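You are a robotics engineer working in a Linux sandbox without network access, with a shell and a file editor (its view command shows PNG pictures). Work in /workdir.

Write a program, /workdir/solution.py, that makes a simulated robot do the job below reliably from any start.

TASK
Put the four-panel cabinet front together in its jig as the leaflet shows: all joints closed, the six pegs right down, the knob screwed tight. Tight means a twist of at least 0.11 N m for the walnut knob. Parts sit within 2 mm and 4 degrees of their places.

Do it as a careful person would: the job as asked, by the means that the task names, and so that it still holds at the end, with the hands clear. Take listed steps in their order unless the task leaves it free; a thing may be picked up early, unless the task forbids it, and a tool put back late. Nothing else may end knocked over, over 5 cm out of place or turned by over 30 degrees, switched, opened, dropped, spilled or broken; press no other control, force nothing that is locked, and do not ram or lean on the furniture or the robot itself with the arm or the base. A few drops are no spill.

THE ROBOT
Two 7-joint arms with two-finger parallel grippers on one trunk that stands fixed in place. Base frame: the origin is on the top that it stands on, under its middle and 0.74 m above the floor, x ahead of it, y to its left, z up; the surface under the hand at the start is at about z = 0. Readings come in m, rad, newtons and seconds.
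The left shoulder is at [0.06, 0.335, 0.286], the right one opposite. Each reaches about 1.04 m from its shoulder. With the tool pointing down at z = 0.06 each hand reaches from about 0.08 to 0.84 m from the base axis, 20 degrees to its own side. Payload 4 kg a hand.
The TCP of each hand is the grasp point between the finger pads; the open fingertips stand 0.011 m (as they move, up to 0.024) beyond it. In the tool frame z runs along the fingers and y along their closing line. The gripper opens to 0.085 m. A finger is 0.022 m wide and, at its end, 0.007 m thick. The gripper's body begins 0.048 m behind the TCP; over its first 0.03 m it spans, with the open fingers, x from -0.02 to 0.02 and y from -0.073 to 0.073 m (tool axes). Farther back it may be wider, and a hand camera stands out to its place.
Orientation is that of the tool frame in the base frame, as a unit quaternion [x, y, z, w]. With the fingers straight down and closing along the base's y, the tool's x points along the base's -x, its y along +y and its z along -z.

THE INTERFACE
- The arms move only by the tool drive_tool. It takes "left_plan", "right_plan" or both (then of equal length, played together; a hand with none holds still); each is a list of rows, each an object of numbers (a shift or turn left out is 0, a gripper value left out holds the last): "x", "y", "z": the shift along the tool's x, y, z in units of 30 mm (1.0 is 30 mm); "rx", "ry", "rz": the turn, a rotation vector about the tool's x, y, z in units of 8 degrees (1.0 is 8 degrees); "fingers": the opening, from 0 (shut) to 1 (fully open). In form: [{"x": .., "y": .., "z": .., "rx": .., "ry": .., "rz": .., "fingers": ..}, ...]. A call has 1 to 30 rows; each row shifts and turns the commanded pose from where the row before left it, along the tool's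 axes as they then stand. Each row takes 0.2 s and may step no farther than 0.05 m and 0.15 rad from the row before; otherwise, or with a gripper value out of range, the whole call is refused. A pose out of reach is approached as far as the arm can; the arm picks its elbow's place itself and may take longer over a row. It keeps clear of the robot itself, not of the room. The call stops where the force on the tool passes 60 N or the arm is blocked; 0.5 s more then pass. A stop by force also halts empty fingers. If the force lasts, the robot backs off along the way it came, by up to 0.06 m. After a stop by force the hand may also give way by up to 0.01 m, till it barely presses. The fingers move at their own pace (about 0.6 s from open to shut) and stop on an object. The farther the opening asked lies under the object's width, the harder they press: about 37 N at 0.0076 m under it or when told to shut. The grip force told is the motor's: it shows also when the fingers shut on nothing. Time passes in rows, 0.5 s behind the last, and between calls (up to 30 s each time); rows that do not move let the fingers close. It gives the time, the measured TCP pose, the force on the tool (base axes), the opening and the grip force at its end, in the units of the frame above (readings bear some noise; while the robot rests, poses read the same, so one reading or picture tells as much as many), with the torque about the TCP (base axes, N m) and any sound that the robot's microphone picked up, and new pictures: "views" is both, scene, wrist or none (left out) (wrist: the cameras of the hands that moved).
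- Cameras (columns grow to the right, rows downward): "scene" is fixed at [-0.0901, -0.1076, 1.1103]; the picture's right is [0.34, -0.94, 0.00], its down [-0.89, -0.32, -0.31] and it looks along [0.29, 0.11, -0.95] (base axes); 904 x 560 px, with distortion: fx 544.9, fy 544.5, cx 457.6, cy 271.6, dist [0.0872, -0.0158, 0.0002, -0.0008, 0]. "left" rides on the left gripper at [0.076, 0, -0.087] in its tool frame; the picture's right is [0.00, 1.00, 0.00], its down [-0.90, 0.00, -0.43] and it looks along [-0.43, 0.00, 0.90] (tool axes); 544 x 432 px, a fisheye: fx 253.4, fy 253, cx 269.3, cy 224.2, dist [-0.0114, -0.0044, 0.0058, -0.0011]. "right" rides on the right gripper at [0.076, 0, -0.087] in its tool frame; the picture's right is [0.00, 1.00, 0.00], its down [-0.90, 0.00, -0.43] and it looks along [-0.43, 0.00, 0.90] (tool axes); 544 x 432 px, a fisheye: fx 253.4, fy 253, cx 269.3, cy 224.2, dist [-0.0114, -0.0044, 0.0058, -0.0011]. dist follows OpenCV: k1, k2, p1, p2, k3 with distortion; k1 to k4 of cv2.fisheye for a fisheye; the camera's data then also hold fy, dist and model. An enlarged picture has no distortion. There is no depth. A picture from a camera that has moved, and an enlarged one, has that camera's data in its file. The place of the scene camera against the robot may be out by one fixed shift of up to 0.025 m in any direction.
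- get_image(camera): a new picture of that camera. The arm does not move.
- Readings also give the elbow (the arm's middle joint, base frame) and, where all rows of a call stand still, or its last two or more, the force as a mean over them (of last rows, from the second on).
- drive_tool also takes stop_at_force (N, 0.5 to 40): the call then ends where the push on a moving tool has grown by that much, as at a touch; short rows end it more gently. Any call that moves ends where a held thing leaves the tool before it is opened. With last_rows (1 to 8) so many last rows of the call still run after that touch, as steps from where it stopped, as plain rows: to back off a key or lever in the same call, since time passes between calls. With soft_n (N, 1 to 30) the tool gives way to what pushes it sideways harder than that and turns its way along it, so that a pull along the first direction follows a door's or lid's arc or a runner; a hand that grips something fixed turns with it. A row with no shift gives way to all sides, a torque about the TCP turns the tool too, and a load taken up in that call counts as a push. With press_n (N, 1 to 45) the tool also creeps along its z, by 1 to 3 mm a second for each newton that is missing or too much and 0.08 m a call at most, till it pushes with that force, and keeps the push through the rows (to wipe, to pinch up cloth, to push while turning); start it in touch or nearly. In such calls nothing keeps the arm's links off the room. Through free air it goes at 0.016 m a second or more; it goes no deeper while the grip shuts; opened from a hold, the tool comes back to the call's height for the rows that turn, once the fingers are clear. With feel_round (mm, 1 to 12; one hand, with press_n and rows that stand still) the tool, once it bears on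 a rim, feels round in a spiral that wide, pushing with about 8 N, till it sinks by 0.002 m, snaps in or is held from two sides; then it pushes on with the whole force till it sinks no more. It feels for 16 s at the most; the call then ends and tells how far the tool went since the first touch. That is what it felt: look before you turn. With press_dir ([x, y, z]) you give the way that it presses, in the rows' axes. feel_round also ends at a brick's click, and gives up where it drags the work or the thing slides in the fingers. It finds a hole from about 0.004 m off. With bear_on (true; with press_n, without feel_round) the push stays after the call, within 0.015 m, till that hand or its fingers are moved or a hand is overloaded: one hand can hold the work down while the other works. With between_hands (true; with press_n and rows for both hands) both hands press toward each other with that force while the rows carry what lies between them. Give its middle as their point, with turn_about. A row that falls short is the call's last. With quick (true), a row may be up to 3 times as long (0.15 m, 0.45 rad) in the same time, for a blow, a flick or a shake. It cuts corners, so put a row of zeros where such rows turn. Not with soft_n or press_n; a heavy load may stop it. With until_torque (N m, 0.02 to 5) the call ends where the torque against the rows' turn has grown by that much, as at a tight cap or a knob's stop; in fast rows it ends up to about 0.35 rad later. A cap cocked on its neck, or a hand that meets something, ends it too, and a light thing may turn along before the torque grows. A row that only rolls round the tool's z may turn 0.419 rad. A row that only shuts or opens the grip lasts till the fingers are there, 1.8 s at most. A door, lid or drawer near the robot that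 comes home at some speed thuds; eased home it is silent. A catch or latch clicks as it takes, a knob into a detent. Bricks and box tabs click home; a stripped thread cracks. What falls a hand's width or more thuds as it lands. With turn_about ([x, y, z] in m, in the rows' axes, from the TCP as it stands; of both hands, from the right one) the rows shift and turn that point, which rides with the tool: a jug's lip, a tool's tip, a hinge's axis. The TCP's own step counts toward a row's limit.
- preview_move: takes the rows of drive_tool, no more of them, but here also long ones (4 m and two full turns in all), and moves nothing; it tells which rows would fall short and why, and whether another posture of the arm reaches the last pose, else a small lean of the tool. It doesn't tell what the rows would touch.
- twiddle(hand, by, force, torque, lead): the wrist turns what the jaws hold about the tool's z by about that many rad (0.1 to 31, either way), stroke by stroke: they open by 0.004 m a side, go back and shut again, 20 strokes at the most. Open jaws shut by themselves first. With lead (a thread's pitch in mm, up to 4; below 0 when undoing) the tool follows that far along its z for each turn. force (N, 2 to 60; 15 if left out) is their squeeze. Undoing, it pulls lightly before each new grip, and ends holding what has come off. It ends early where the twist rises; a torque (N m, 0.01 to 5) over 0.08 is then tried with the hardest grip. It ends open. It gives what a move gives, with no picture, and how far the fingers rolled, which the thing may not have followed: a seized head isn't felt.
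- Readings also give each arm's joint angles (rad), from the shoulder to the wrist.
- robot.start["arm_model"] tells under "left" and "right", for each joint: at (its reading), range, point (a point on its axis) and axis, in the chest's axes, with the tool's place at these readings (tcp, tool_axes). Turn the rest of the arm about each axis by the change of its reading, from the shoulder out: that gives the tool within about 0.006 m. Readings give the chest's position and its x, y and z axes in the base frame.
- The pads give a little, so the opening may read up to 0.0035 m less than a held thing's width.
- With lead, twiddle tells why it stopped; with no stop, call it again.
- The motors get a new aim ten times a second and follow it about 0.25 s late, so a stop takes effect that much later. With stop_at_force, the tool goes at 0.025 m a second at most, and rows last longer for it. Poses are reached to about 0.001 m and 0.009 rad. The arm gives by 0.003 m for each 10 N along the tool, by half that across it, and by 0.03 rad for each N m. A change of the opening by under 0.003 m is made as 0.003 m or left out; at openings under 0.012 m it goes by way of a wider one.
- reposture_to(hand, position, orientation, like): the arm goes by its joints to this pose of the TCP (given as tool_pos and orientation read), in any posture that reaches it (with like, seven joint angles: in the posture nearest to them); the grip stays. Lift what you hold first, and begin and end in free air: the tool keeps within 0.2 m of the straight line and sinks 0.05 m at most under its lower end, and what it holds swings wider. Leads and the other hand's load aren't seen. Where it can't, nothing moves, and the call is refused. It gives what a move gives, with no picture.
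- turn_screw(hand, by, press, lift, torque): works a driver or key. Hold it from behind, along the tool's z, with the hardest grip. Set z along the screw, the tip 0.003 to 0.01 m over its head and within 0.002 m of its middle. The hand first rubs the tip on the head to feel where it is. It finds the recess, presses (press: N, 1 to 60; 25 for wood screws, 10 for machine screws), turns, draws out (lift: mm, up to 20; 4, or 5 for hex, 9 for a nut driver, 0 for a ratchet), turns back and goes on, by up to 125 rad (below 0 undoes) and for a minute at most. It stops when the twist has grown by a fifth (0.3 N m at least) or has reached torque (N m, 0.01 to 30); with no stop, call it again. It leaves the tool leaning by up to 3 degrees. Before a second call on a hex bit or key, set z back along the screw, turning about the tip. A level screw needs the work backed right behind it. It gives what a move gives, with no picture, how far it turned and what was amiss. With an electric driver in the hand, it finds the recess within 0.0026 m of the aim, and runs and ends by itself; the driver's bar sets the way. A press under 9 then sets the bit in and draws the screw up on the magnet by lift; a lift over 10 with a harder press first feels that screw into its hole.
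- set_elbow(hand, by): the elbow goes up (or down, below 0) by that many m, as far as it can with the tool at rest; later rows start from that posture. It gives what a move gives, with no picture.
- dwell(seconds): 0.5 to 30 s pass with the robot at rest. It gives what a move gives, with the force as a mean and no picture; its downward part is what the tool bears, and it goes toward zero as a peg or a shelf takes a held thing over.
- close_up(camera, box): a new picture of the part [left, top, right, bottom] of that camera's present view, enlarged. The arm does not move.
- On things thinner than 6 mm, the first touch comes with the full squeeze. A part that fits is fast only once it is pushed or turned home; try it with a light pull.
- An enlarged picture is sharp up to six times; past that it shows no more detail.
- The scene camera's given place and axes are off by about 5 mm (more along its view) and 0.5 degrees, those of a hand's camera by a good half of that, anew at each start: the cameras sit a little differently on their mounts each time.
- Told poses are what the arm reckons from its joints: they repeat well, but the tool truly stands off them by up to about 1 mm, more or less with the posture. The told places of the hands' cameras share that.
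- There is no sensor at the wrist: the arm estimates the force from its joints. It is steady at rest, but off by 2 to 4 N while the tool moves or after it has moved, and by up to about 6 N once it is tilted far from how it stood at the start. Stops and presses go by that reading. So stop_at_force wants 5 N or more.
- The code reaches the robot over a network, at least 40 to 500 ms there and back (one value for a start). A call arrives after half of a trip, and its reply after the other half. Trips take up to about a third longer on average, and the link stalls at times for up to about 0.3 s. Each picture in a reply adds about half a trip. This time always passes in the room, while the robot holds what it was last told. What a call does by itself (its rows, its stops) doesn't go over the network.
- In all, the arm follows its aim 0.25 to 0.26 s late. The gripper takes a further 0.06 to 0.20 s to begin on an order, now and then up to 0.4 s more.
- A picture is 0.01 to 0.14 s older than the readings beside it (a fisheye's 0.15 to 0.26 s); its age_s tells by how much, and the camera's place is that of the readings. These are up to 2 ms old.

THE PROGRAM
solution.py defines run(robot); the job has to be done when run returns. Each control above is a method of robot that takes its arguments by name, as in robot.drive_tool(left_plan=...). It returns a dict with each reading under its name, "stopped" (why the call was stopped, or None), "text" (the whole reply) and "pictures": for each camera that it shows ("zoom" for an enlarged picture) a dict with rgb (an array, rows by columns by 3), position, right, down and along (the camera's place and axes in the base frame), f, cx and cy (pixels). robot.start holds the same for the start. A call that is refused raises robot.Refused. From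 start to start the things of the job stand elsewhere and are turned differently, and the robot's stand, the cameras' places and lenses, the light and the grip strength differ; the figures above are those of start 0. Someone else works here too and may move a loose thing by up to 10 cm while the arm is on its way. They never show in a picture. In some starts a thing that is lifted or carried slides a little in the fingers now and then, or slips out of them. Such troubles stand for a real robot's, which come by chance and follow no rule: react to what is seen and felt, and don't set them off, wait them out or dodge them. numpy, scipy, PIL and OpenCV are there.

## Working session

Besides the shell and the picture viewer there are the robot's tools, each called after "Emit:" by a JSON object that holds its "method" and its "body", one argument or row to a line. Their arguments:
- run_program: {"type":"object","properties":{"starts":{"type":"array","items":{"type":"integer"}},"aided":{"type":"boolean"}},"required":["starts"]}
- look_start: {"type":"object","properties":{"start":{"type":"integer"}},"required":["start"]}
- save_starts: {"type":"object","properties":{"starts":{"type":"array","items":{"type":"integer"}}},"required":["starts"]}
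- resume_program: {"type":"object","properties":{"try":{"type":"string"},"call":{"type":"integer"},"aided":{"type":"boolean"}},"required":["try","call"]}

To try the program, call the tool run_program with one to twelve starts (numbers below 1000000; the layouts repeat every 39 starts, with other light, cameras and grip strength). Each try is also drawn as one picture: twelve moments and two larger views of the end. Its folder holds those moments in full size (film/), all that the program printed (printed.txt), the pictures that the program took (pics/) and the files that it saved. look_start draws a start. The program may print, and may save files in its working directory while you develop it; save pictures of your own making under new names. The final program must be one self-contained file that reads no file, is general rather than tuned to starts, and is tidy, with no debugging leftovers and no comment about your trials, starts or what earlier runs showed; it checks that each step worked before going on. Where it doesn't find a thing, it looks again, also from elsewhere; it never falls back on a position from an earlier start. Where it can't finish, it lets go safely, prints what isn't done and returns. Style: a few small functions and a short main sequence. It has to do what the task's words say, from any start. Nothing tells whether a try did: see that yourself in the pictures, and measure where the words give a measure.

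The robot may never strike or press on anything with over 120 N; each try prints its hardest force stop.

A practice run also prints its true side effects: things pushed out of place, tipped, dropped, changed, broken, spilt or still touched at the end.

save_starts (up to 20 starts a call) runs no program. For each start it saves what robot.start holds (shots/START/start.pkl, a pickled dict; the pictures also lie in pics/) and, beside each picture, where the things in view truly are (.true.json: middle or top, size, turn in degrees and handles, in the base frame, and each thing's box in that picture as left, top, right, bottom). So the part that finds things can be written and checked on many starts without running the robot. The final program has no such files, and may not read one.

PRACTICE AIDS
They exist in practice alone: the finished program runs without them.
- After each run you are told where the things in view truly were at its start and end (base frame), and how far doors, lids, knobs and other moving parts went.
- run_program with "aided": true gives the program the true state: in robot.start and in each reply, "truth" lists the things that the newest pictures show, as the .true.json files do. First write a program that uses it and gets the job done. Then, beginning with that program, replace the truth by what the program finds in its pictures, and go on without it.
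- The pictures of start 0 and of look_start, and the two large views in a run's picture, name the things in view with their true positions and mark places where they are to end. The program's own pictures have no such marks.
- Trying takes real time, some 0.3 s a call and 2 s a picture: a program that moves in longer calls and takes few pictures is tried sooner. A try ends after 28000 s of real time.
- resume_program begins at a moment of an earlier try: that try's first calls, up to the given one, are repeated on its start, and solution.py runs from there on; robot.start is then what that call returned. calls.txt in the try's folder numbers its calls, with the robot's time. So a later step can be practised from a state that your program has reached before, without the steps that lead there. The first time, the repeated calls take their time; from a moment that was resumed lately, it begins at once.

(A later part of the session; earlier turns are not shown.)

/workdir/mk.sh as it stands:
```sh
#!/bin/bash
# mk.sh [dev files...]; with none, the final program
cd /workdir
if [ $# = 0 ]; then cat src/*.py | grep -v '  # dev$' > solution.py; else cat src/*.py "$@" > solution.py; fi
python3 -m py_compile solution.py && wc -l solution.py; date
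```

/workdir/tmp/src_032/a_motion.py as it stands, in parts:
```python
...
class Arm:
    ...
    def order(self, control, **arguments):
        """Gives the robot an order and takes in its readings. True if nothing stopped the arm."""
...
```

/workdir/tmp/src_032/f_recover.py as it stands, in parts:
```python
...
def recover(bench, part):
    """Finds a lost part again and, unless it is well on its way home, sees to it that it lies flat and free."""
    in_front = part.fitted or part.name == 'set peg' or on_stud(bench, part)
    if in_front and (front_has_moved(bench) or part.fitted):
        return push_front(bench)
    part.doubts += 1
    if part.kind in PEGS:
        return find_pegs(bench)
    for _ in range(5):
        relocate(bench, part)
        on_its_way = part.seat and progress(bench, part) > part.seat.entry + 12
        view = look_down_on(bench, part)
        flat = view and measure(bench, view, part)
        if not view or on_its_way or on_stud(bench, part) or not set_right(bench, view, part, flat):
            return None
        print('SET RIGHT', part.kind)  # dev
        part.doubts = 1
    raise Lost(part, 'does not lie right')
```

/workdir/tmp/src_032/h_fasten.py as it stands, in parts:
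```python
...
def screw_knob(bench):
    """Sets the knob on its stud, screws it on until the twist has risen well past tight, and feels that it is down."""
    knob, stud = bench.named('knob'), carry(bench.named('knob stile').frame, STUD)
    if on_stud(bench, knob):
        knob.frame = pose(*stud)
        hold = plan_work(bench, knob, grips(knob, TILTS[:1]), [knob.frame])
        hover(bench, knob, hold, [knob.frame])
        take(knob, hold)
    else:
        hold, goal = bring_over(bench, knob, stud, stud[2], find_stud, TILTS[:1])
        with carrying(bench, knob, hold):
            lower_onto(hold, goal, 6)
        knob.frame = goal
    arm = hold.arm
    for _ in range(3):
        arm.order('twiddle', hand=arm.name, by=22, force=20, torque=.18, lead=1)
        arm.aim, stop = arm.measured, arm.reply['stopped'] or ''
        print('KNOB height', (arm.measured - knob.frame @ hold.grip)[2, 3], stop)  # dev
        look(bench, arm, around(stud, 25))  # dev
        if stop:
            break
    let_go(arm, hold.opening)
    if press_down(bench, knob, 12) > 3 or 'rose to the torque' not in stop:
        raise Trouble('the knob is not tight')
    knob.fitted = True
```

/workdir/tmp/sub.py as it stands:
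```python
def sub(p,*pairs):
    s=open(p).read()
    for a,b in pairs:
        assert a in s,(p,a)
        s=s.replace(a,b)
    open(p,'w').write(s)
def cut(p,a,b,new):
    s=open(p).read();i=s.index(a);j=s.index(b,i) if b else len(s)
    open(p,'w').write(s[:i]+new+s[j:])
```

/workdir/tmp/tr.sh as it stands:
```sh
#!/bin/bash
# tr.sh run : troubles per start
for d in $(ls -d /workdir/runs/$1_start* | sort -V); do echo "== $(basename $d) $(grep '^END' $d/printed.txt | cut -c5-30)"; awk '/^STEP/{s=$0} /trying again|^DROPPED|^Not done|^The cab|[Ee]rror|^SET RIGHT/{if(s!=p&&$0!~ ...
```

```bash
cd /workdir; python3 - <<'E'
import sys; sys.path.insert(0,'tmp')
from sub import sub
sub('src/h_fasten.py',("    for _ in range(3):\n        arm.order('twiddle'","    for _ in range(5):\n        arm.order('twiddle'"))
E
./mk.sh dev_log.py; rm -f runs/03[12]*/views.pkl
```

```text
1908 solution.py
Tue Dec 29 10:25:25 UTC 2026
```

Emit:
{"method": "run_program", "body": {
  "starts": [792,793,794,795,796,797,798,799,800,801,802,803],
  "aided": true
}}

```text
start 792: the program ran to its end; ended at 1132 s after 482 calls; force stops 0; side effects: none; picture: runs/033_start792/film.png
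truly, at the start (base frame, m): plain stile middle [0.416, 0.303, 0.01], turned -10.0 degrees; knob stile middle [0.341, 0.376, 0.014], turned -1.0 degrees; end rail middle [0.182, 0.479, 0.01], turned -92.0 degrees; double-grooved rail middle [0.649, 0.347, 0.01], turned 169.0 degrees; end rail middle [0.341, 0.5, 0.01], turned -154.0 degrees; muntin bar middle [0.21, -0.401, 0.01], turned -125.0 degrees; raised panel middle [0.351, -0.134, 0.01], turned -92.0 degrees; raised panel middle [0.184, -0.148, 0.01], turned -89.0 degrees; muntin bar middle [0.539, -0.354, 0.01], turned -53.0 degrees; raised panel middle [0.345, -0.253, 0.01], turned -87.0 degrees; raised panel middle [0.197, -0.271, 0.01], turned -117.0 degrees; draw peg middle [0.431, -0.091, 0.029], turned -92.0 degrees; draw peg middle [0.43, -0.126, 0.029], turned -92.0 degrees; draw peg middle [0.428, -0.161, 0.029], turned -92.0 degrees; draw peg middle [0.427, -0.196, 0.029], turned -92.0 degrees; draw peg middle [0.425, -0.231, 0.029], turned -92.0 degrees
truly, at the end (base frame, m): plain stile middle [0.422, 0.102, 0.022], turned -90.0 degrees; knob stile middle [0.285, 0.102, 0.026], turned 90.0 degrees; end rail middle [0.353, -0.012, 0.022], turned 90.0 degrees; double-grooved rail middle [0.354, 0.102, 0.022], turned 90.0 degrees; end rail middle [0.354, 0.216, 0.022], turned -90.0 degrees; muntin bar middle [0.353, 0.045, 0.022], turned -90.0 degrees; raised panel middle [0.384, 0.045, 0.022], turned -90.0 degrees; raised panel middle [0.385, 0.159, 0.022], turned -90.0 degrees; muntin bar middle [0.353, 0.159, 0.022], turned 90.0 degrees; raised panel middle [0.322, 0.158, 0.022], turned 90.0 degrees; raised panel middle [0.321, 0.045, 0.022], turned -90.0 degrees; draw peg middle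 [0.417, -0.012, 0.035], turned -56.0 degrees; draw peg middle [0.417, 0.102, 0.035], turned -56.0 degrees; draw peg middle [0.417, 0.216, 0.035], turned -56.0 degrees; draw peg middle [0.291, 0.216, 0.035], turned -56.0 degrees; draw peg middle [0.291, 0.102, 0.035], turned -56.0 degrees

start 793: the program ran to its end; ended at 1253 s after 470 calls; force stops 0; side effects: none; picture: runs/033_start793/film.png
truly, at the start (base frame, m): plain stile middle [0.372, 0.195, 0.01], turned 0.0 degrees; knob stile middle [0.343, 0.276, 0.014], turned -173.0 degrees; end rail middle [0.303, 0.342, 0.01], turned -90.0 degrees; double-grooved rail middle [0.458, 0.438, 0.01], turned 129.0 degrees; end rail middle [0.256, 0.501, 0.01], turned 18.0 degrees; muntin bar middle [0.413, -0.242, 0.01], turned -90.0 degrees; raised panel middle [0.342, -0.224, 0.01], turned -97.0 degrees; raised panel middle [0.196, -0.242, 0.01], turned -97.0 degrees; muntin bar middle [0.346, -0.527, 0.01], turned 144.0 degrees; raised panel middle [0.326, -0.364, 0.01], turned -89.0 degrees; raised panel middle [0.196, -0.357, 0.01], turned -102.0 degrees; draw peg middle [0.46, -0.227, 0.029], turned -86.0 degrees; draw peg middle [0.463, -0.262, 0.029], turned -86.0 degrees; draw peg middle [0.465, -0.297, 0.029], turned -86.0 degrees; draw peg middle [0.468, -0.332, 0.029], turned -86.0 degrees; draw peg middle [0.471, -0.367, 0.029], turned -86.0 degrees
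truly, at the end (base frame, m): plain stile middle [0.422, 0.002, 0.022], turned -90.0 degrees; knob stile middle [0.285, 0.001, 0.026], turned 90.0 degrees; end rail middle [0.353, -0.112, 0.022], turned 90.0 degrees; double-grooved rail middle [0.353, 0.002, 0.022], turned 90.0 degrees; end rail middle [0.354, 0.115, 0.022], turned -90.0 degrees; muntin bar middle [0.353, -0.055, 0.022], turned 90.0 degrees; raised panel middle [0.385, 0.059, 0.022], turned -91.0 degrees; raised panel middle [0.321, 0.058, 0.022], turned 90.0 degrees; muntin bar middle [0.353, 0.058, 0.022], turned -90.0 degrees; raised panel middle [0.384, -0.055, 0.022], turned 90.0 degrees; raised panel middle [0.321, -0.056, 0.022], turned -90.0 degrees; draw peg middle [0.416, -0.112, 0.035], turned -57.0 degrees; draw peg middle [0.416, 0.002, 0.035], turned -58.0 degrees; draw peg middle [0.416, 0.116, 0.035], turned -34.0 degrees; draw peg middle [0.291, 0.116, 0.035], turned -29.0 degrees; draw peg middle [0.291, 0.001, 0.035], turned -34.0 degrees

start 794: the program ran to its end; ended at 1242 s after 548 calls; force stops 0; side effects: none; picture: runs/033_start794/film.png
truly, at the start (base frame, m): plain stile middle [0.381, 0.228, 0.01], turned -9.0 degrees; knob stile middle [0.395, 0.307, 0.014], turned -4.0 degrees; end rail middle [0.586, 0.391, 0.01], turned -86.0 degrees; double-grooved rail middle [0.339, 0.503, 0.01], turned -116.0 degrees; end rail middle [0.188, 0.25, 0.01], turned 163.0 degrees; muntin bar middle [0.481, -0.467, 0.01], turned 86.0 degrees; raised panel middle [0.404, -0.231, 0.01], turned -84.0 degrees; raised panel middle [0.172, -0.134, 0.01], turned -85.0 degrees; muntin bar middle [0.17, -0.419, 0.01], turned 45.0 degrees; raised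 panel middle [0.326, -0.357, 0.01], turned -83.0 degrees; raised panel middle [0.179, -0.308, 0.01], turned -100.0 degrees; draw peg middle [0.481, -0.217, 0.029], turned -69.0 degrees; draw peg middle [0.494, -0.249, 0.029], turned -69.0 degrees; draw peg middle [0.507, -0.282, 0.029], turned -69.0 degrees; draw peg middle [0.519, -0.314, 0.029], turned -69.0 degrees; draw peg middle [0.532, -0.347, 0.029], turned -69.0 degrees
truly, at the end (base frame, m): plain stile middle [0.422, 0.002, 0.022], turned -90.0 degrees; knob stile middle [0.285, 0.003, 0.026], turned 90.0 degrees; end rail middle [0.354, 0.116, 0.022], turned -90.0 degrees; double-grooved rail middle [0.354, 0.002, 0.022], turned -90.0 degrees; end rail middle [0.353, -0.111, 0.022], turned 90.0 degrees; muntin bar middle [0.353, 0.059, 0.022], turned -90.0 degrees; raised panel middle [0.384, 0.059, 0.022], turned -90.0 degrees; raised panel middle [0.384, -0.054, 0.022], turned -90.0 degrees; muntin bar middle [0.353, -0.054, 0.022], turned 90.0 degrees; raised panel middle [0.321, 0.06, 0.022], turned 90.0 degrees; raised panel middle [0.321, -0.054, 0.022], turned -90.0 degrees; draw peg middle [0.417, -0.112, 0.035], turned -58.0 degrees; draw peg middle [0.416, 0.002, 0.035], turned -79.0 degrees; draw peg middle [0.416, 0.116, 0.035], turned -11.0 degrees; draw peg middle [0.291, 0.117, 0.035], turned 11.0 degrees; draw peg middle [0.291, 0.002, 0.035], turned 13.0 degrees

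start 795: the program ran to its end; ended at 1096 s after 462 calls; force stops 0; side effects: none; picture: runs/033_start795/film.png
truly, at the start (base frame, m): plain stile middle [0.365, 0.188, 0.01], turned 13.0 degrees; knob stile middle [0.29, 0.465, 0.014], turned 21.0 degrees; end rail middle [0.301, 0.284, 0.01], turned -96.0 degrees; double-grooved rail middle [0.485, 0.296, 0.01], turned -96.0 degrees; end rail middle [0.514, 0.389, 0.01], turned -85.0 degrees; muntin bar middle [0.55, -0.339, 0.01], turned -76.0 degrees; raised panel middle [0.346, -0.282, 0.01], turned -78.0 degrees; raised panel middle [0.146, -0.238, 0.01], turned -106.0 degrees; muntin bar middle [0.432, -0.563, 0.01], turned 52.0 degrees; raised panel middle [0.364, -0.4, 0.01], turned -88.0 degrees; raised panel middle [0.215, -0.436, 0.01], turned -64.0 degrees; draw peg middle [0.43, -0.253, 0.029], turned -78.0 degrees; draw peg middle [0.437, -0.287, 0.029], turned -78.0 degrees; draw peg middle [0.444, -0.321, 0.029], turned -78.0 degrees; draw peg middle [0.451, -0.356, 0.029], turned -78.0 degrees; draw peg middle [0.458, -0.39, 0.029], turned -78.0 degrees
truly, at the end (base frame, m): plain stile middle [0.422, -0.048, 0.022], turned -90.0 degrees; knob stile middle [0.285, -0.049, 0.026], turned 90.0 degrees; end rail middle [0.353, -0.162, 0.022], turned 90.0 degrees; double-grooved rail middle [0.353, -0.048, 0.022], turned -90.0 degrees; end rail middle [0.353, 0.066, 0.022], turned -90.0 degrees; muntin bar middle [0.353, -0.105, 0.022], turned 90.0 degrees; raised panel middle [0.384, -0.105, 0.022], turned 90.0 degrees; raised panel middle [0.321, -0.105, 0.022], turned -90.0 degrees; muntin bar middle [0.353, 0.009, 0.022], turned 90.0 degrees; raised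 panel middle [0.384, 0.009, 0.022], turned 90.0 degrees; raised panel middle [0.321, 0.008, 0.022], turned 90.0 degrees; draw peg middle [0.416, -0.162, 0.035], turned -58.0 degrees; draw peg middle [0.416, -0.048, 0.035], turned -56.0 degrees; draw peg middle [0.416, 0.066, 0.035], turned -33.0 degrees; draw peg middle [0.291, 0.065, 0.035], turned -34.0 degrees; draw peg middle [0.29, -0.049, 0.035], turned 12.0 degrees

start 796: the program ran to its end; ended at 1120 s after 471 calls; force stops 0; side effects: none; picture: runs/033_start796/film.png
truly, at the start (base frame, m): plain stile middle [0.374, 0.014, 0.01], turned -2.0 degrees; knob stile middle [0.372, 0.189, 0.014], turned -103.0 degrees; end rail middle [0.129, -0.061, 0.01], turned 126.0 degrees; double-grooved rail middle [0.607, 0.172, 0.01], turned 129.0 degrees; end rail middle [0.167, 0.2, 0.01], turned 103.0 degrees; muntin bar middle [0.219, -0.649, 0.01], turned -10.0 degrees; raised panel middle [0.331, -0.444, 0.01], turned -80.0 degrees; raised panel middle [0.173, -0.42, 0.01], turned -120.0 degrees; muntin bar middle [0.575, -0.489, 0.01], turned 55.0 degrees; raised panel middle [0.337, -0.563, 0.01], turned -90.0 degrees; raised panel middle [0.232, -0.549, 0.01], turned -90.0 degrees; draw peg middle [0.451, -0.443, 0.029], turned -103.0 degrees; draw peg middle [0.444, -0.477, 0.029], turned -103.0 degrees; draw peg middle [0.436, -0.511, 0.029], turned -103.0 degrees; draw peg middle [0.429, -0.546, 0.029], turned -103.0 degrees; draw peg middle [0.421, -0.58, 0.029], turned -103.0 degrees
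truly, at the end (base frame, m): plain stile middle [0.422, -0.198, 0.022], turned -90.0 degrees; knob stile middle [0.285, -0.198, 0.026], turned 90.0 degrees; end rail middle [0.353, -0.084, 0.022], turned -90.0 degrees; double-grooved rail middle [0.353, -0.198, 0.022], turned 90.0 degrees; end rail middle [0.353, -0.312, 0.022], turned 90.0 degrees; muntin bar middle [0.353, -0.141, 0.022], turned 90.0 degrees; raised panel middle [0.321, -0.142, 0.022], turned 90.0 degrees; raised panel middle [0.321, -0.255, 0.022], turned -90.0 degrees; muntin bar middle [0.353, -0.255, 0.022], turned -90.0 degrees; raised panel middle [0.384, -0.255, 0.022], turned -90.0 degrees; raised panel middle [0.384, -0.142, 0.022], turned 90.0 degrees; draw peg middle [0.416, -0.312, 0.035], turned -79.0 degrees; draw peg middle [0.416, -0.198, 0.035], turned -56.0 degrees; draw peg middle [0.416, -0.084, 0.035], turned -56.0 degrees; draw peg middle [0.29, -0.084, 0.035], turned 10.0 degrees; draw peg middle [0.29, -0.198, 0.035], turned -32.0 degrees

start 797: the program ran to its end; ended at 1053 s after 454 calls; force stops 0; side effects: none; picture: runs/033_start797/film.png
truly, at the start (base frame, m): plain stile middle [0.434, 0.297, 0.01], turned 2.0 degrees; knob stile middle [0.387, 0.404, 0.014], turned 8.0 degrees; end rail middle [0.339, 0.611, 0.01], turned 140.0 degrees; double-grooved rail middle [0.64, 0.423, 0.01], turned -45.0 degrees; end rail middle [0.298, 0.489, 0.01], turned 75.0 degrees; muntin bar middle [0.083, -0.193, 0.01], turned 124.0 degrees; raised panel middle [0.402, -0.15, 0.01], turned -93.0 degrees; raised panel middle [0.15, -0.041, 0.01], turned -69.0 degrees; muntin bar middle [0.42, -0.272, 0.01], turned -86.0 degrees; raised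 panel middle [0.326, -0.273, 0.01], turned -87.0 degrees; raised panel middle [0.188, -0.177, 0.01], turned -88.0 degrees; draw peg middle [0.471, -0.091, 0.029], turned -88.0 degrees; draw peg middle [0.473, -0.126, 0.029], turned -88.0 degrees; draw peg middle [0.474, -0.161, 0.029], turned -88.0 degrees; draw peg middle [0.475, -0.196, 0.029], turned -88.0 degrees; draw peg middle [0.476, -0.231, 0.029], turned -88.0 degrees
truly, at the end (base frame, m): plain stile middle [0.422, 0.103, 0.022], turned -90.0 degrees; knob stile middle [0.285, 0.103, 0.026], turned 90.0 degrees; end rail middle [0.353, -0.012, 0.022], turned 90.0 degrees; double-grooved rail middle [0.353, 0.102, 0.022], turned -90.0 degrees; end rail middle [0.354, 0.217, 0.022], turned -90.0 degrees; muntin bar middle [0.353, 0.046, 0.022], turned 90.0 degrees; raised panel middle [0.321, 0.159, 0.022], turned -90.0 degrees; raised panel middle [0.385, 0.159, 0.022], turned -91.0 degrees; muntin bar middle [0.353, 0.159, 0.022], turned -91.0 degrees; raised panel middle [0.321, 0.045, 0.022], turned -90.0 degrees; raised panel middle [0.384, 0.045, 0.022], turned -90.0 degrees; draw peg middle [0.417, -0.011, 0.035], turned -57.0 degrees; draw peg middle [0.416, 0.102, 0.035], turned -59.0 degrees; draw peg middle [0.417, 0.217, 0.035], turned -60.0 degrees; draw peg middle [0.291, 0.217, 0.035], turned -56.0 degrees; draw peg middle [0.291, 0.103, 0.035], turned -32.0 degrees

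start 798: the program ran to its end; ended at 1184 s after 490 calls; force stops 0; side effects: none; picture: runs/033_start798/film.png
truly, at the start (base frame, m): plain stile middle [0.373, 0.204, 0.01], turned 0.0 degrees; knob stile middle [0.295, 0.276, 0.014], turned -5.0 degrees; end rail middle [0.335, 0.384, 0.01], turned -65.0 degrees; double-grooved rail middle [0.553, 0.428, 0.01], turned -125.0 degrees; end rail middle [0.26, 0.508, 0.01], turned -111.0 degrees; muntin bar middle [0.4, -0.233, 0.01], turned -97.0 degrees; raised panel middle [0.332, -0.243, 0.01], turned -80.0 degrees; raised panel middle [0.152, -0.229, 0.01], turned -59.0 degrees; muntin bar middle [0.296, -0.5, 0.01], turned 119.0 degrees; raised panel middle [0.376, -0.366, 0.01], turned -102.0 degrees; raised panel middle [0.174, -0.359, 0.01], turned -84.0 degrees; draw peg middle [0.493, -0.185, 0.029], turned -96.0 degrees; draw peg middle [0.489, -0.22, 0.029], turned -96.0 degrees; draw peg middle [0.486, -0.255, 0.029], turned -96.0 degrees; draw peg middle [0.482, -0.289, 0.029], turned -96.0 degrees; draw peg middle [0.478, -0.324, 0.029], turned -96.0 degrees
truly, at the end (base frame, m): plain stile middle [0.422, 0.002, 0.022], turned -90.0 degrees; knob stile middle [0.285, 0.002, 0.026], turned 90.0 degrees; end rail middle [0.354, 0.116, 0.022], turned -90.0 degrees; double-grooved rail middle [0.353, 0.002, 0.022], turned -90.0 degrees; end rail middle [0.353, -0.112, 0.022], turned 90.0 degrees; muntin bar middle [0.353, 0.059, 0.022], turned -90.0 degrees; raised panel middle [0.384, 0.059, 0.022], turned -90.0 degrees; raised panel middle [0.321, 0.059, 0.022], turned 90.0 degrees; muntin bar middle [0.353, -0.055, 0.022], turned 90.0 degrees; raised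 panel middle [0.384, -0.055, 0.022], turned -90.0 degrees; raised panel middle [0.321, -0.055, 0.022], turned 90.0 degrees; draw peg middle [0.417, -0.112, 0.035], turned -79.0 degrees; draw peg middle [0.416, 0.002, 0.035], turned -101.0 degrees; draw peg middle [0.416, 0.116, 0.035], turned -56.0 degrees; draw peg middle [0.291, 0.116, 0.035], turned -34.0 degrees; draw peg middle [0.291, 0.002, 0.035], turned -32.0 degrees

start 799: the program ran to its end; ended at 1049 s after 479 calls; force stops 0; side effects: none; picture: runs/033_start799/film.png
truly, at the start (base frame, m): plain stile middle [0.316, 0.353, 0.01], turned -12.0 degrees; knob stile middle [0.167, 0.111, 0.014], turned -99.0 degrees; end rail middle [0.392, 0.544, 0.01], turned -95.0 degrees; double-grooved rail middle [0.562, 0.41, 0.01], turned -93.0 degrees; end rail middle [0.309, 0.467, 0.01], turned -85.0 degrees; muntin bar middle [0.112, -0.15, 0.01], turned 82.0 degrees; raised panel middle [0.396, -0.136, 0.01], turned -92.0 degrees; raised panel middle [0.235, -0.137, 0.01], turned -106.0 degrees; muntin bar middle [0.394, -0.258, 0.01], turned -96.0 degrees; raised panel middle [0.328, -0.261, 0.01], turned -99.0 degrees; raised panel middle [0.214, -0.275, 0.01], turned -90.0 degrees; draw peg middle [0.464, -0.13, 0.029], turned -88.0 degrees; draw peg middle [0.466, -0.165, 0.029], turned -88.0 degrees; draw peg middle [0.467, -0.2, 0.029], turned -88.0 degrees; draw peg middle [0.468, -0.235, 0.029], turned -88.0 degrees; draw peg middle [0.469, -0.27, 0.029], turned -88.0 degrees
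truly, at the end (base frame, m): plain stile middle [0.422, 0.102, 0.022], turned -90.0 degrees; knob stile middle [0.285, 0.102, 0.026], turned 90.0 degrees; end rail middle [0.353, -0.012, 0.022], turned 90.0 degrees; double-grooved rail middle [0.353, 0.102, 0.022], turned -90.0 degrees; end rail middle [0.353, 0.216, 0.022], turned -90.0 degrees; muntin bar middle [0.353, 0.159, 0.022], turned -90.0 degrees; raised panel middle [0.384, 0.045, 0.022], turned -90.0 degrees; raised panel middle [0.384, 0.159, 0.022], turned -90.0 degrees; muntin bar middle [0.353, 0.045, 0.022], turned -90.0 degrees; raised panel middle [0.321, 0.159, 0.022], turned -90.0 degrees; raised panel middle [0.321, 0.045, 0.022], turned -90.0 degrees; draw peg middle [0.416, -0.012, 0.035], turned -79.0 degrees; draw peg middle [0.416, 0.102, 0.035], turned -56.0 degrees; draw peg middle [0.416, 0.216, 0.035], turned -56.0 degrees; draw peg middle [0.291, 0.216, 0.035], turned -34.0 degrees; draw peg middle [0.29, 0.102, 0.035], turned -33.0 degrees

start 800: the program ran to its end; ended at 1079 s after 468 calls; force stops 0; side effects: none; picture: runs/033_start800/film.png
truly, at the start (base frame, m): plain stile middle [0.324, 0.122, 0.01], turned 5.0 degrees; knob stile middle [0.385, 0.187, 0.014], turned -2.0 degrees; end rail middle [0.29, 0.241, 0.01], turned -93.0 degrees; double-grooved rail middle [0.551, 0.312, 0.01], turned 134.0 degrees; end rail middle [0.382, 0.358, 0.01], turned -157.0 degrees; muntin bar middle [0.499, -0.245, 0.01], turned 76.0 degrees; raised panel middle [0.328, -0.336, 0.01], turned -89.0 degrees; raised panel middle [0.162, -0.264, 0.01], turned -70.0 degrees; muntin bar middle [0.103, -0.559, 0.01], turned -58.0 degrees; raised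 panel middle [0.328, -0.452, 0.01], turned -90.0 degrees; raised panel middle [0.243, -0.452, 0.01], turned -70.0 degrees; draw peg middle [0.415, -0.362, 0.029], turned -72.0 degrees; draw peg middle [0.426, -0.396, 0.029], turned -72.0 degrees; draw peg middle [0.437, -0.429, 0.029], turned -72.0 degrees; draw peg middle [0.448, -0.462, 0.029], turned -72.0 degrees; draw peg middle [0.458, -0.496, 0.029], turned -72.0 degrees
truly, at the end (base frame, m): plain stile middle [0.422, -0.098, 0.022], turned -90.0 degrees; knob stile middle [0.285, -0.099, 0.026], turned 90.0 degrees; end rail middle [0.353, -0.212, 0.022], turned 90.0 degrees; double-grooved rail middle [0.353, -0.098, 0.022], turned 90.0 degrees; end rail middle [0.353, 0.016, 0.022], turned -90.0 degrees; muntin bar middle [0.353, -0.041, 0.022], turned 90.0 degrees; raised panel middle [0.321, -0.042, 0.022], turned 90.0 degrees; raised panel middle [0.321, -0.155, 0.022], turned -90.0 degrees; muntin bar middle [0.353, -0.155, 0.022], turned 90.0 degrees; raised panel middle [0.384, -0.041, 0.022], turned 90.0 degrees; raised panel middle [0.384, -0.155, 0.022], turned 90.0 degrees; draw peg middle [0.416, -0.212, 0.035], turned -35.0 degrees; draw peg middle [0.416, -0.098, 0.035], turned -34.0 degrees; draw peg middle [0.416, 0.016, 0.035], turned -34.0 degrees; draw peg middle [0.29, 0.015, 0.035], turned -12.0 degrees; draw peg middle [0.29, -0.099, 0.035], turned -10.0 degrees

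start 801: the program ran to its end; ended at 1102 s after 482 calls; force stops 0; side effects: none; picture: runs/033_start801/film.png
truly, at the start (base frame, m): plain stile middle [0.314, 0.262, 0.01], turned 2.0 degrees; knob stile middle [0.512, 0.407, 0.014], turned 6.0 degrees; end rail middle [0.252, 0.366, 0.01], turned 102.0 degrees; double-grooved rail middle [0.632, 0.296, 0.01], turned 64.0 degrees; end rail middle [0.27, 0.489, 0.01], turned 93.0 degrees; muntin bar middle [0.403, -0.242, 0.01], turned -97.0 degrees; raised panel middle [0.342, -0.235, 0.01], turned -90.0 degrees; raised panel middle [0.126, -0.181, 0.01], turned -86.0 degrees; muntin bar middle [0.199, -0.442, 0.01], turned 83.0 degrees; raised panel middle [0.378, -0.352, 0.01], turned -88.0 degrees; raised panel middle [0.289, -0.419, 0.01], turned -107.0 degrees; draw peg middle [0.482, -0.212, 0.029], turned -96.0 degrees; draw peg middle [0.479, -0.247, 0.029], turned -96.0 degrees; draw peg middle [0.475, -0.281, 0.029], turned -96.0 degrees; draw peg middle [0.472, -0.316, 0.029], turned -96.0 degrees; draw peg middle [0.468, -0.351, 0.029], turned -96.0 degrees
truly, at the end (base frame, m): plain stile middle [0.422, 0.002, 0.022], turned -90.0 degrees; knob stile middle [0.285, 0.002, 0.026], turned 90.0 degrees; end rail middle [0.353, -0.112, 0.022], turned 90.0 degrees; double-grooved rail middle [0.353, 0.002, 0.022], turned 90.0 degrees; end rail middle [0.354, 0.116, 0.022], turned -90.0 degrees; muntin bar middle [0.353, 0.059, 0.022], turned -90.0 degrees; raised panel middle [0.384, 0.059, 0.022], turned -90.0 degrees; raised panel middle [0.321, 0.059, 0.022], turned -90.0 degrees; muntin bar middle [0.353, -0.055, 0.022], turned -90.0 degrees; raised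 panel middle [0.384, -0.055, 0.022], turned 90.0 degrees; raised panel middle [0.321, -0.054, 0.022], turned -90.0 degrees; draw peg middle [0.417, -0.112, 0.035], turned -79.0 degrees; draw peg middle [0.416, 0.002, 0.035], turned -79.0 degrees; draw peg middle [0.416, 0.116, 0.035], turned -34.0 degrees; draw peg middle [0.291, 0.116, 0.035], turned -34.0 degrees; draw peg middle [0.291, 0.002, 0.035], turned 12.0 degrees

start 802: the program ran to its end; ended at 1117 s after 466 calls; force stops 0; side effects: none; picture: runs/033_start802/film.png
truly, at the start (base frame, m): plain stile middle [0.506, -0.213, 0.01], turned -88.0 degrees; knob stile middle [0.115, 0.063, 0.014], turned -83.0 degrees; end rail middle [0.308, 0.059, 0.01], turned -79.0 degrees; double-grooved rail middle [0.339, 0.237, 0.01], turned 0.0 degrees; end rail middle [0.234, 0.28, 0.01], turned -30.0 degrees; muntin bar middle [0.398, -0.425, 0.01], turned -95.0 degrees; raised panel middle [0.33, -0.423, 0.01], turned -94.0 degrees; raised panel middle [0.214, -0.447, 0.01], turned -111.0 degrees; muntin bar middle [0.47, -0.685, 0.01], turned -131.0 degrees; raised panel middle [0.39, -0.566, 0.01], turned -98.0 degrees; raised panel middle [0.284, -0.58, 0.01], turned -114.0 degrees; draw peg middle [0.472, -0.409, 0.029], turned -86.0 degrees; draw peg middle [0.475, -0.444, 0.029], turned -86.0 degrees; draw peg middle [0.477, -0.479, 0.029], turned -86.0 degrees; draw peg middle [0.48, -0.514, 0.029], turned -86.0 degrees; draw peg middle [0.483, -0.548, 0.029], turned -86.0 degrees
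truly, at the end (base frame, m): plain stile middle [0.422, -0.198, 0.022], turned -90.0 degrees; knob stile middle [0.285, -0.198, 0.026], turned 90.0 degrees; end rail middle [0.353, -0.084, 0.022], turned -90.0 degrees; double-grooved rail middle [0.353, -0.198, 0.022], turned -90.0 degrees; end rail middle [0.353, -0.312, 0.022], turned 90.0 degrees; muntin bar middle [0.353, -0.141, 0.022], turned 90.0 degrees; raised panel middle [0.321, -0.141, 0.022], turned 90.0 degrees; raised panel middle [0.321, -0.255, 0.022], turned 90.0 degrees; muntin bar middle [0.353, -0.255, 0.022], turned -90.0 degrees; raised panel middle [0.384, -0.141, 0.022], turned 90.0 degrees; raised panel middle [0.384, -0.255, 0.022], turned -90.0 degrees; draw peg middle [0.416, -0.312, 0.035], turned -55.0 degrees; draw peg middle [0.416, -0.198, 0.035], turned -33.0 degrees; draw peg middle [0.416, -0.084, 0.035], turned -34.0 degrees; draw peg middle [0.291, -0.084, 0.035], turned 11.0 degrees; draw peg middle [0.29, -0.198, 0.035], turned -11.0 degrees

start 803: the program ran to its end; ended at 1157 s after 490 calls; force stops 0; side effects: none; picture: runs/033_start803/film.png
truly, at the start (base frame, m): plain stile middle [0.37, 0.207, 0.01], turned -6.0 degrees; knob stile middle [0.397, 0.285, 0.014], turned 1.0 degrees; end rail middle [0.225, 0.413, 0.01], turned -8.0 degrees; double-grooved rail middle [0.651, 0.356, 0.01], turned -52.0 degrees; end rail middle [0.375, 0.487, 0.01], turned 58.0 degrees; muntin bar middle [0.408, -0.265, 0.01], turned -93.0 degrees; raised panel middle [0.343, -0.24, 0.01], turned -81.0 degrees; raised panel middle [0.162, -0.236, 0.01], turned -121.0 degrees; muntin bar middle [0.534, -0.477, 0.01], turned 155.0 degrees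; raised panel middle [0.333, -0.366, 0.01], turned -103.0 degrees; raised panel middle [0.206, -0.37, 0.01], turned -94.0 degrees; draw peg middle [0.484, -0.229, 0.029], turned -89.0 degrees; draw peg middle [0.485, -0.264, 0.029], turned -89.0 degrees; draw peg middle [0.485, -0.299, 0.029], turned -89.0 degrees; draw peg middle [0.486, -0.334, 0.029], turned -89.0 degrees; draw peg middle [0.487, -0.369, 0.029], turned -89.0 degrees
truly, at the end (base frame, m): plain stile middle [0.422, 0.001, 0.022], turned -90.0 degrees; knob stile middle [0.285, 0.001, 0.026], turned 90.0 degrees; end rail middle [0.353, -0.113, 0.022], turned 90.0 degrees; double-grooved rail middle [0.353, 0.002, 0.022], turned -90.0 degrees; end rail middle [0.354, 0.116, 0.022], turned -90.0 degrees; muntin bar middle [0.353, 0.059, 0.022], turned -90.0 degrees; raised panel middle [0.384, 0.059, 0.022], turned -90.0 degrees; raised panel middle [0.321, 0.059, 0.022], turned -90.0 degrees; muntin bar middle [0.353, -0.055, 0.022], turned -90.0 degrees; raised panel middle [0.384, -0.055, 0.022], turned -90.0 degrees; raised panel middle [0.321, -0.055, 0.022], turned -90.0 degrees; draw peg middle [0.416, -0.112, 0.035], turned -56.0 degrees; draw peg middle [0.417, 0.001, 0.035], turned -56.0 degrees; draw peg middle [0.417, 0.115, 0.035], turned -35.0 degrees; draw peg middle [0.291, 0.115, 0.035], turned -57.0 degrees; draw peg middle [0.291, 0.001, 0.035], turned -32.0 degrees
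```

```bash
cd /workdir && tmp/tr.sh 033 | cut -c1-200 | head -100; cat mk.sh; wc -l src/*.py
```

```text
== 033_start792 clock 1132.2 calls 482 cpu
 [install call 248 clock 507.5 panel 57]
    the panel slipped out of the fingers
    The cabinet front is together.
== 033_start793 clock 1252.5 calls 470 cpu
    The cabinet front is together.
== 033_start794 clock 1242.3 calls 548 cpu
 [install call 49 clock 91.1 plain stile 0]
x2    the plain stile slipped out of the fingers
    the stile was not between the fingers
x2    SET RIGHT stile
    the plain stile slipped out of the fingers
    The cabinet front is together.
== 033_start795 clock 1095.5 calls 462 cpu
 [install call 242 clock 508.6 panel 57]
    the panel slipped out of the fingers
    The cabinet front is together.
== 033_start796 clock 1119.6 calls 471 cpu
    The cabinet front is together.
== 033_start797 clock 1053.4 calls 454 cpu
    The cabinet front is together.
== 033_start798 clock 1183.8 calls 490 cpu
 [install call 272 clock 567.3 panel -57]
    the panel had to be drawn clear
    The cabinet front is together.
== 033_start799 clock 1049.3 calls 479 cpu
 [install call 105 clock 192.9 end rail 114]
    the end rail or something else was in the way of the fingers
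    The cabinet front is together.
== 033_start800 clock 1079.4 calls 468 cpu
 [install call 170 clock 343.4 panel -57]
    the panel was not between the fingers
    The cabinet front is together.
== 033_start801 clock 1102.2 calls 482 cpu
 [install call 251 clock 510.6 panel 57]
    the panel slipped out of the fingers
    The cabinet front is together.
== 033_start802 clock 1117.0 calls 466 cpu
    The cabinet front is together.
== 033_start803 clock 1157.1 calls 490 cpu
 [install call 85 clock 187.0 middle rail 0]
    the middle rail slipped out of the fingers
 [install call 318 clock 664.4 knob stile 0]
    the knob stile slipped out of the fingers
    The cabinet front is together.
#!/bin/bash
# mk.sh [dev files...]; with none, the final program
cd /workdir
if [ $# = 0 ]; then cat src/*.py | grep -v '  # dev$' > solution.py; else cat src/*.py "$@" > solution.py; fi
python3 -m py_compile solution.py && wc -l solution.py; date
  272 src/a_motion.py
  207 src/b_world.py
  120 src/c_view.py
  165 src/d_find.py
  216 src/e_measure.py
  294 src/f_handle.py
  178 src/f_recover.py
  195 src/g_assemble.py
  104 src/h_fasten.py
   72 src/z_main.py
 1823 total
```

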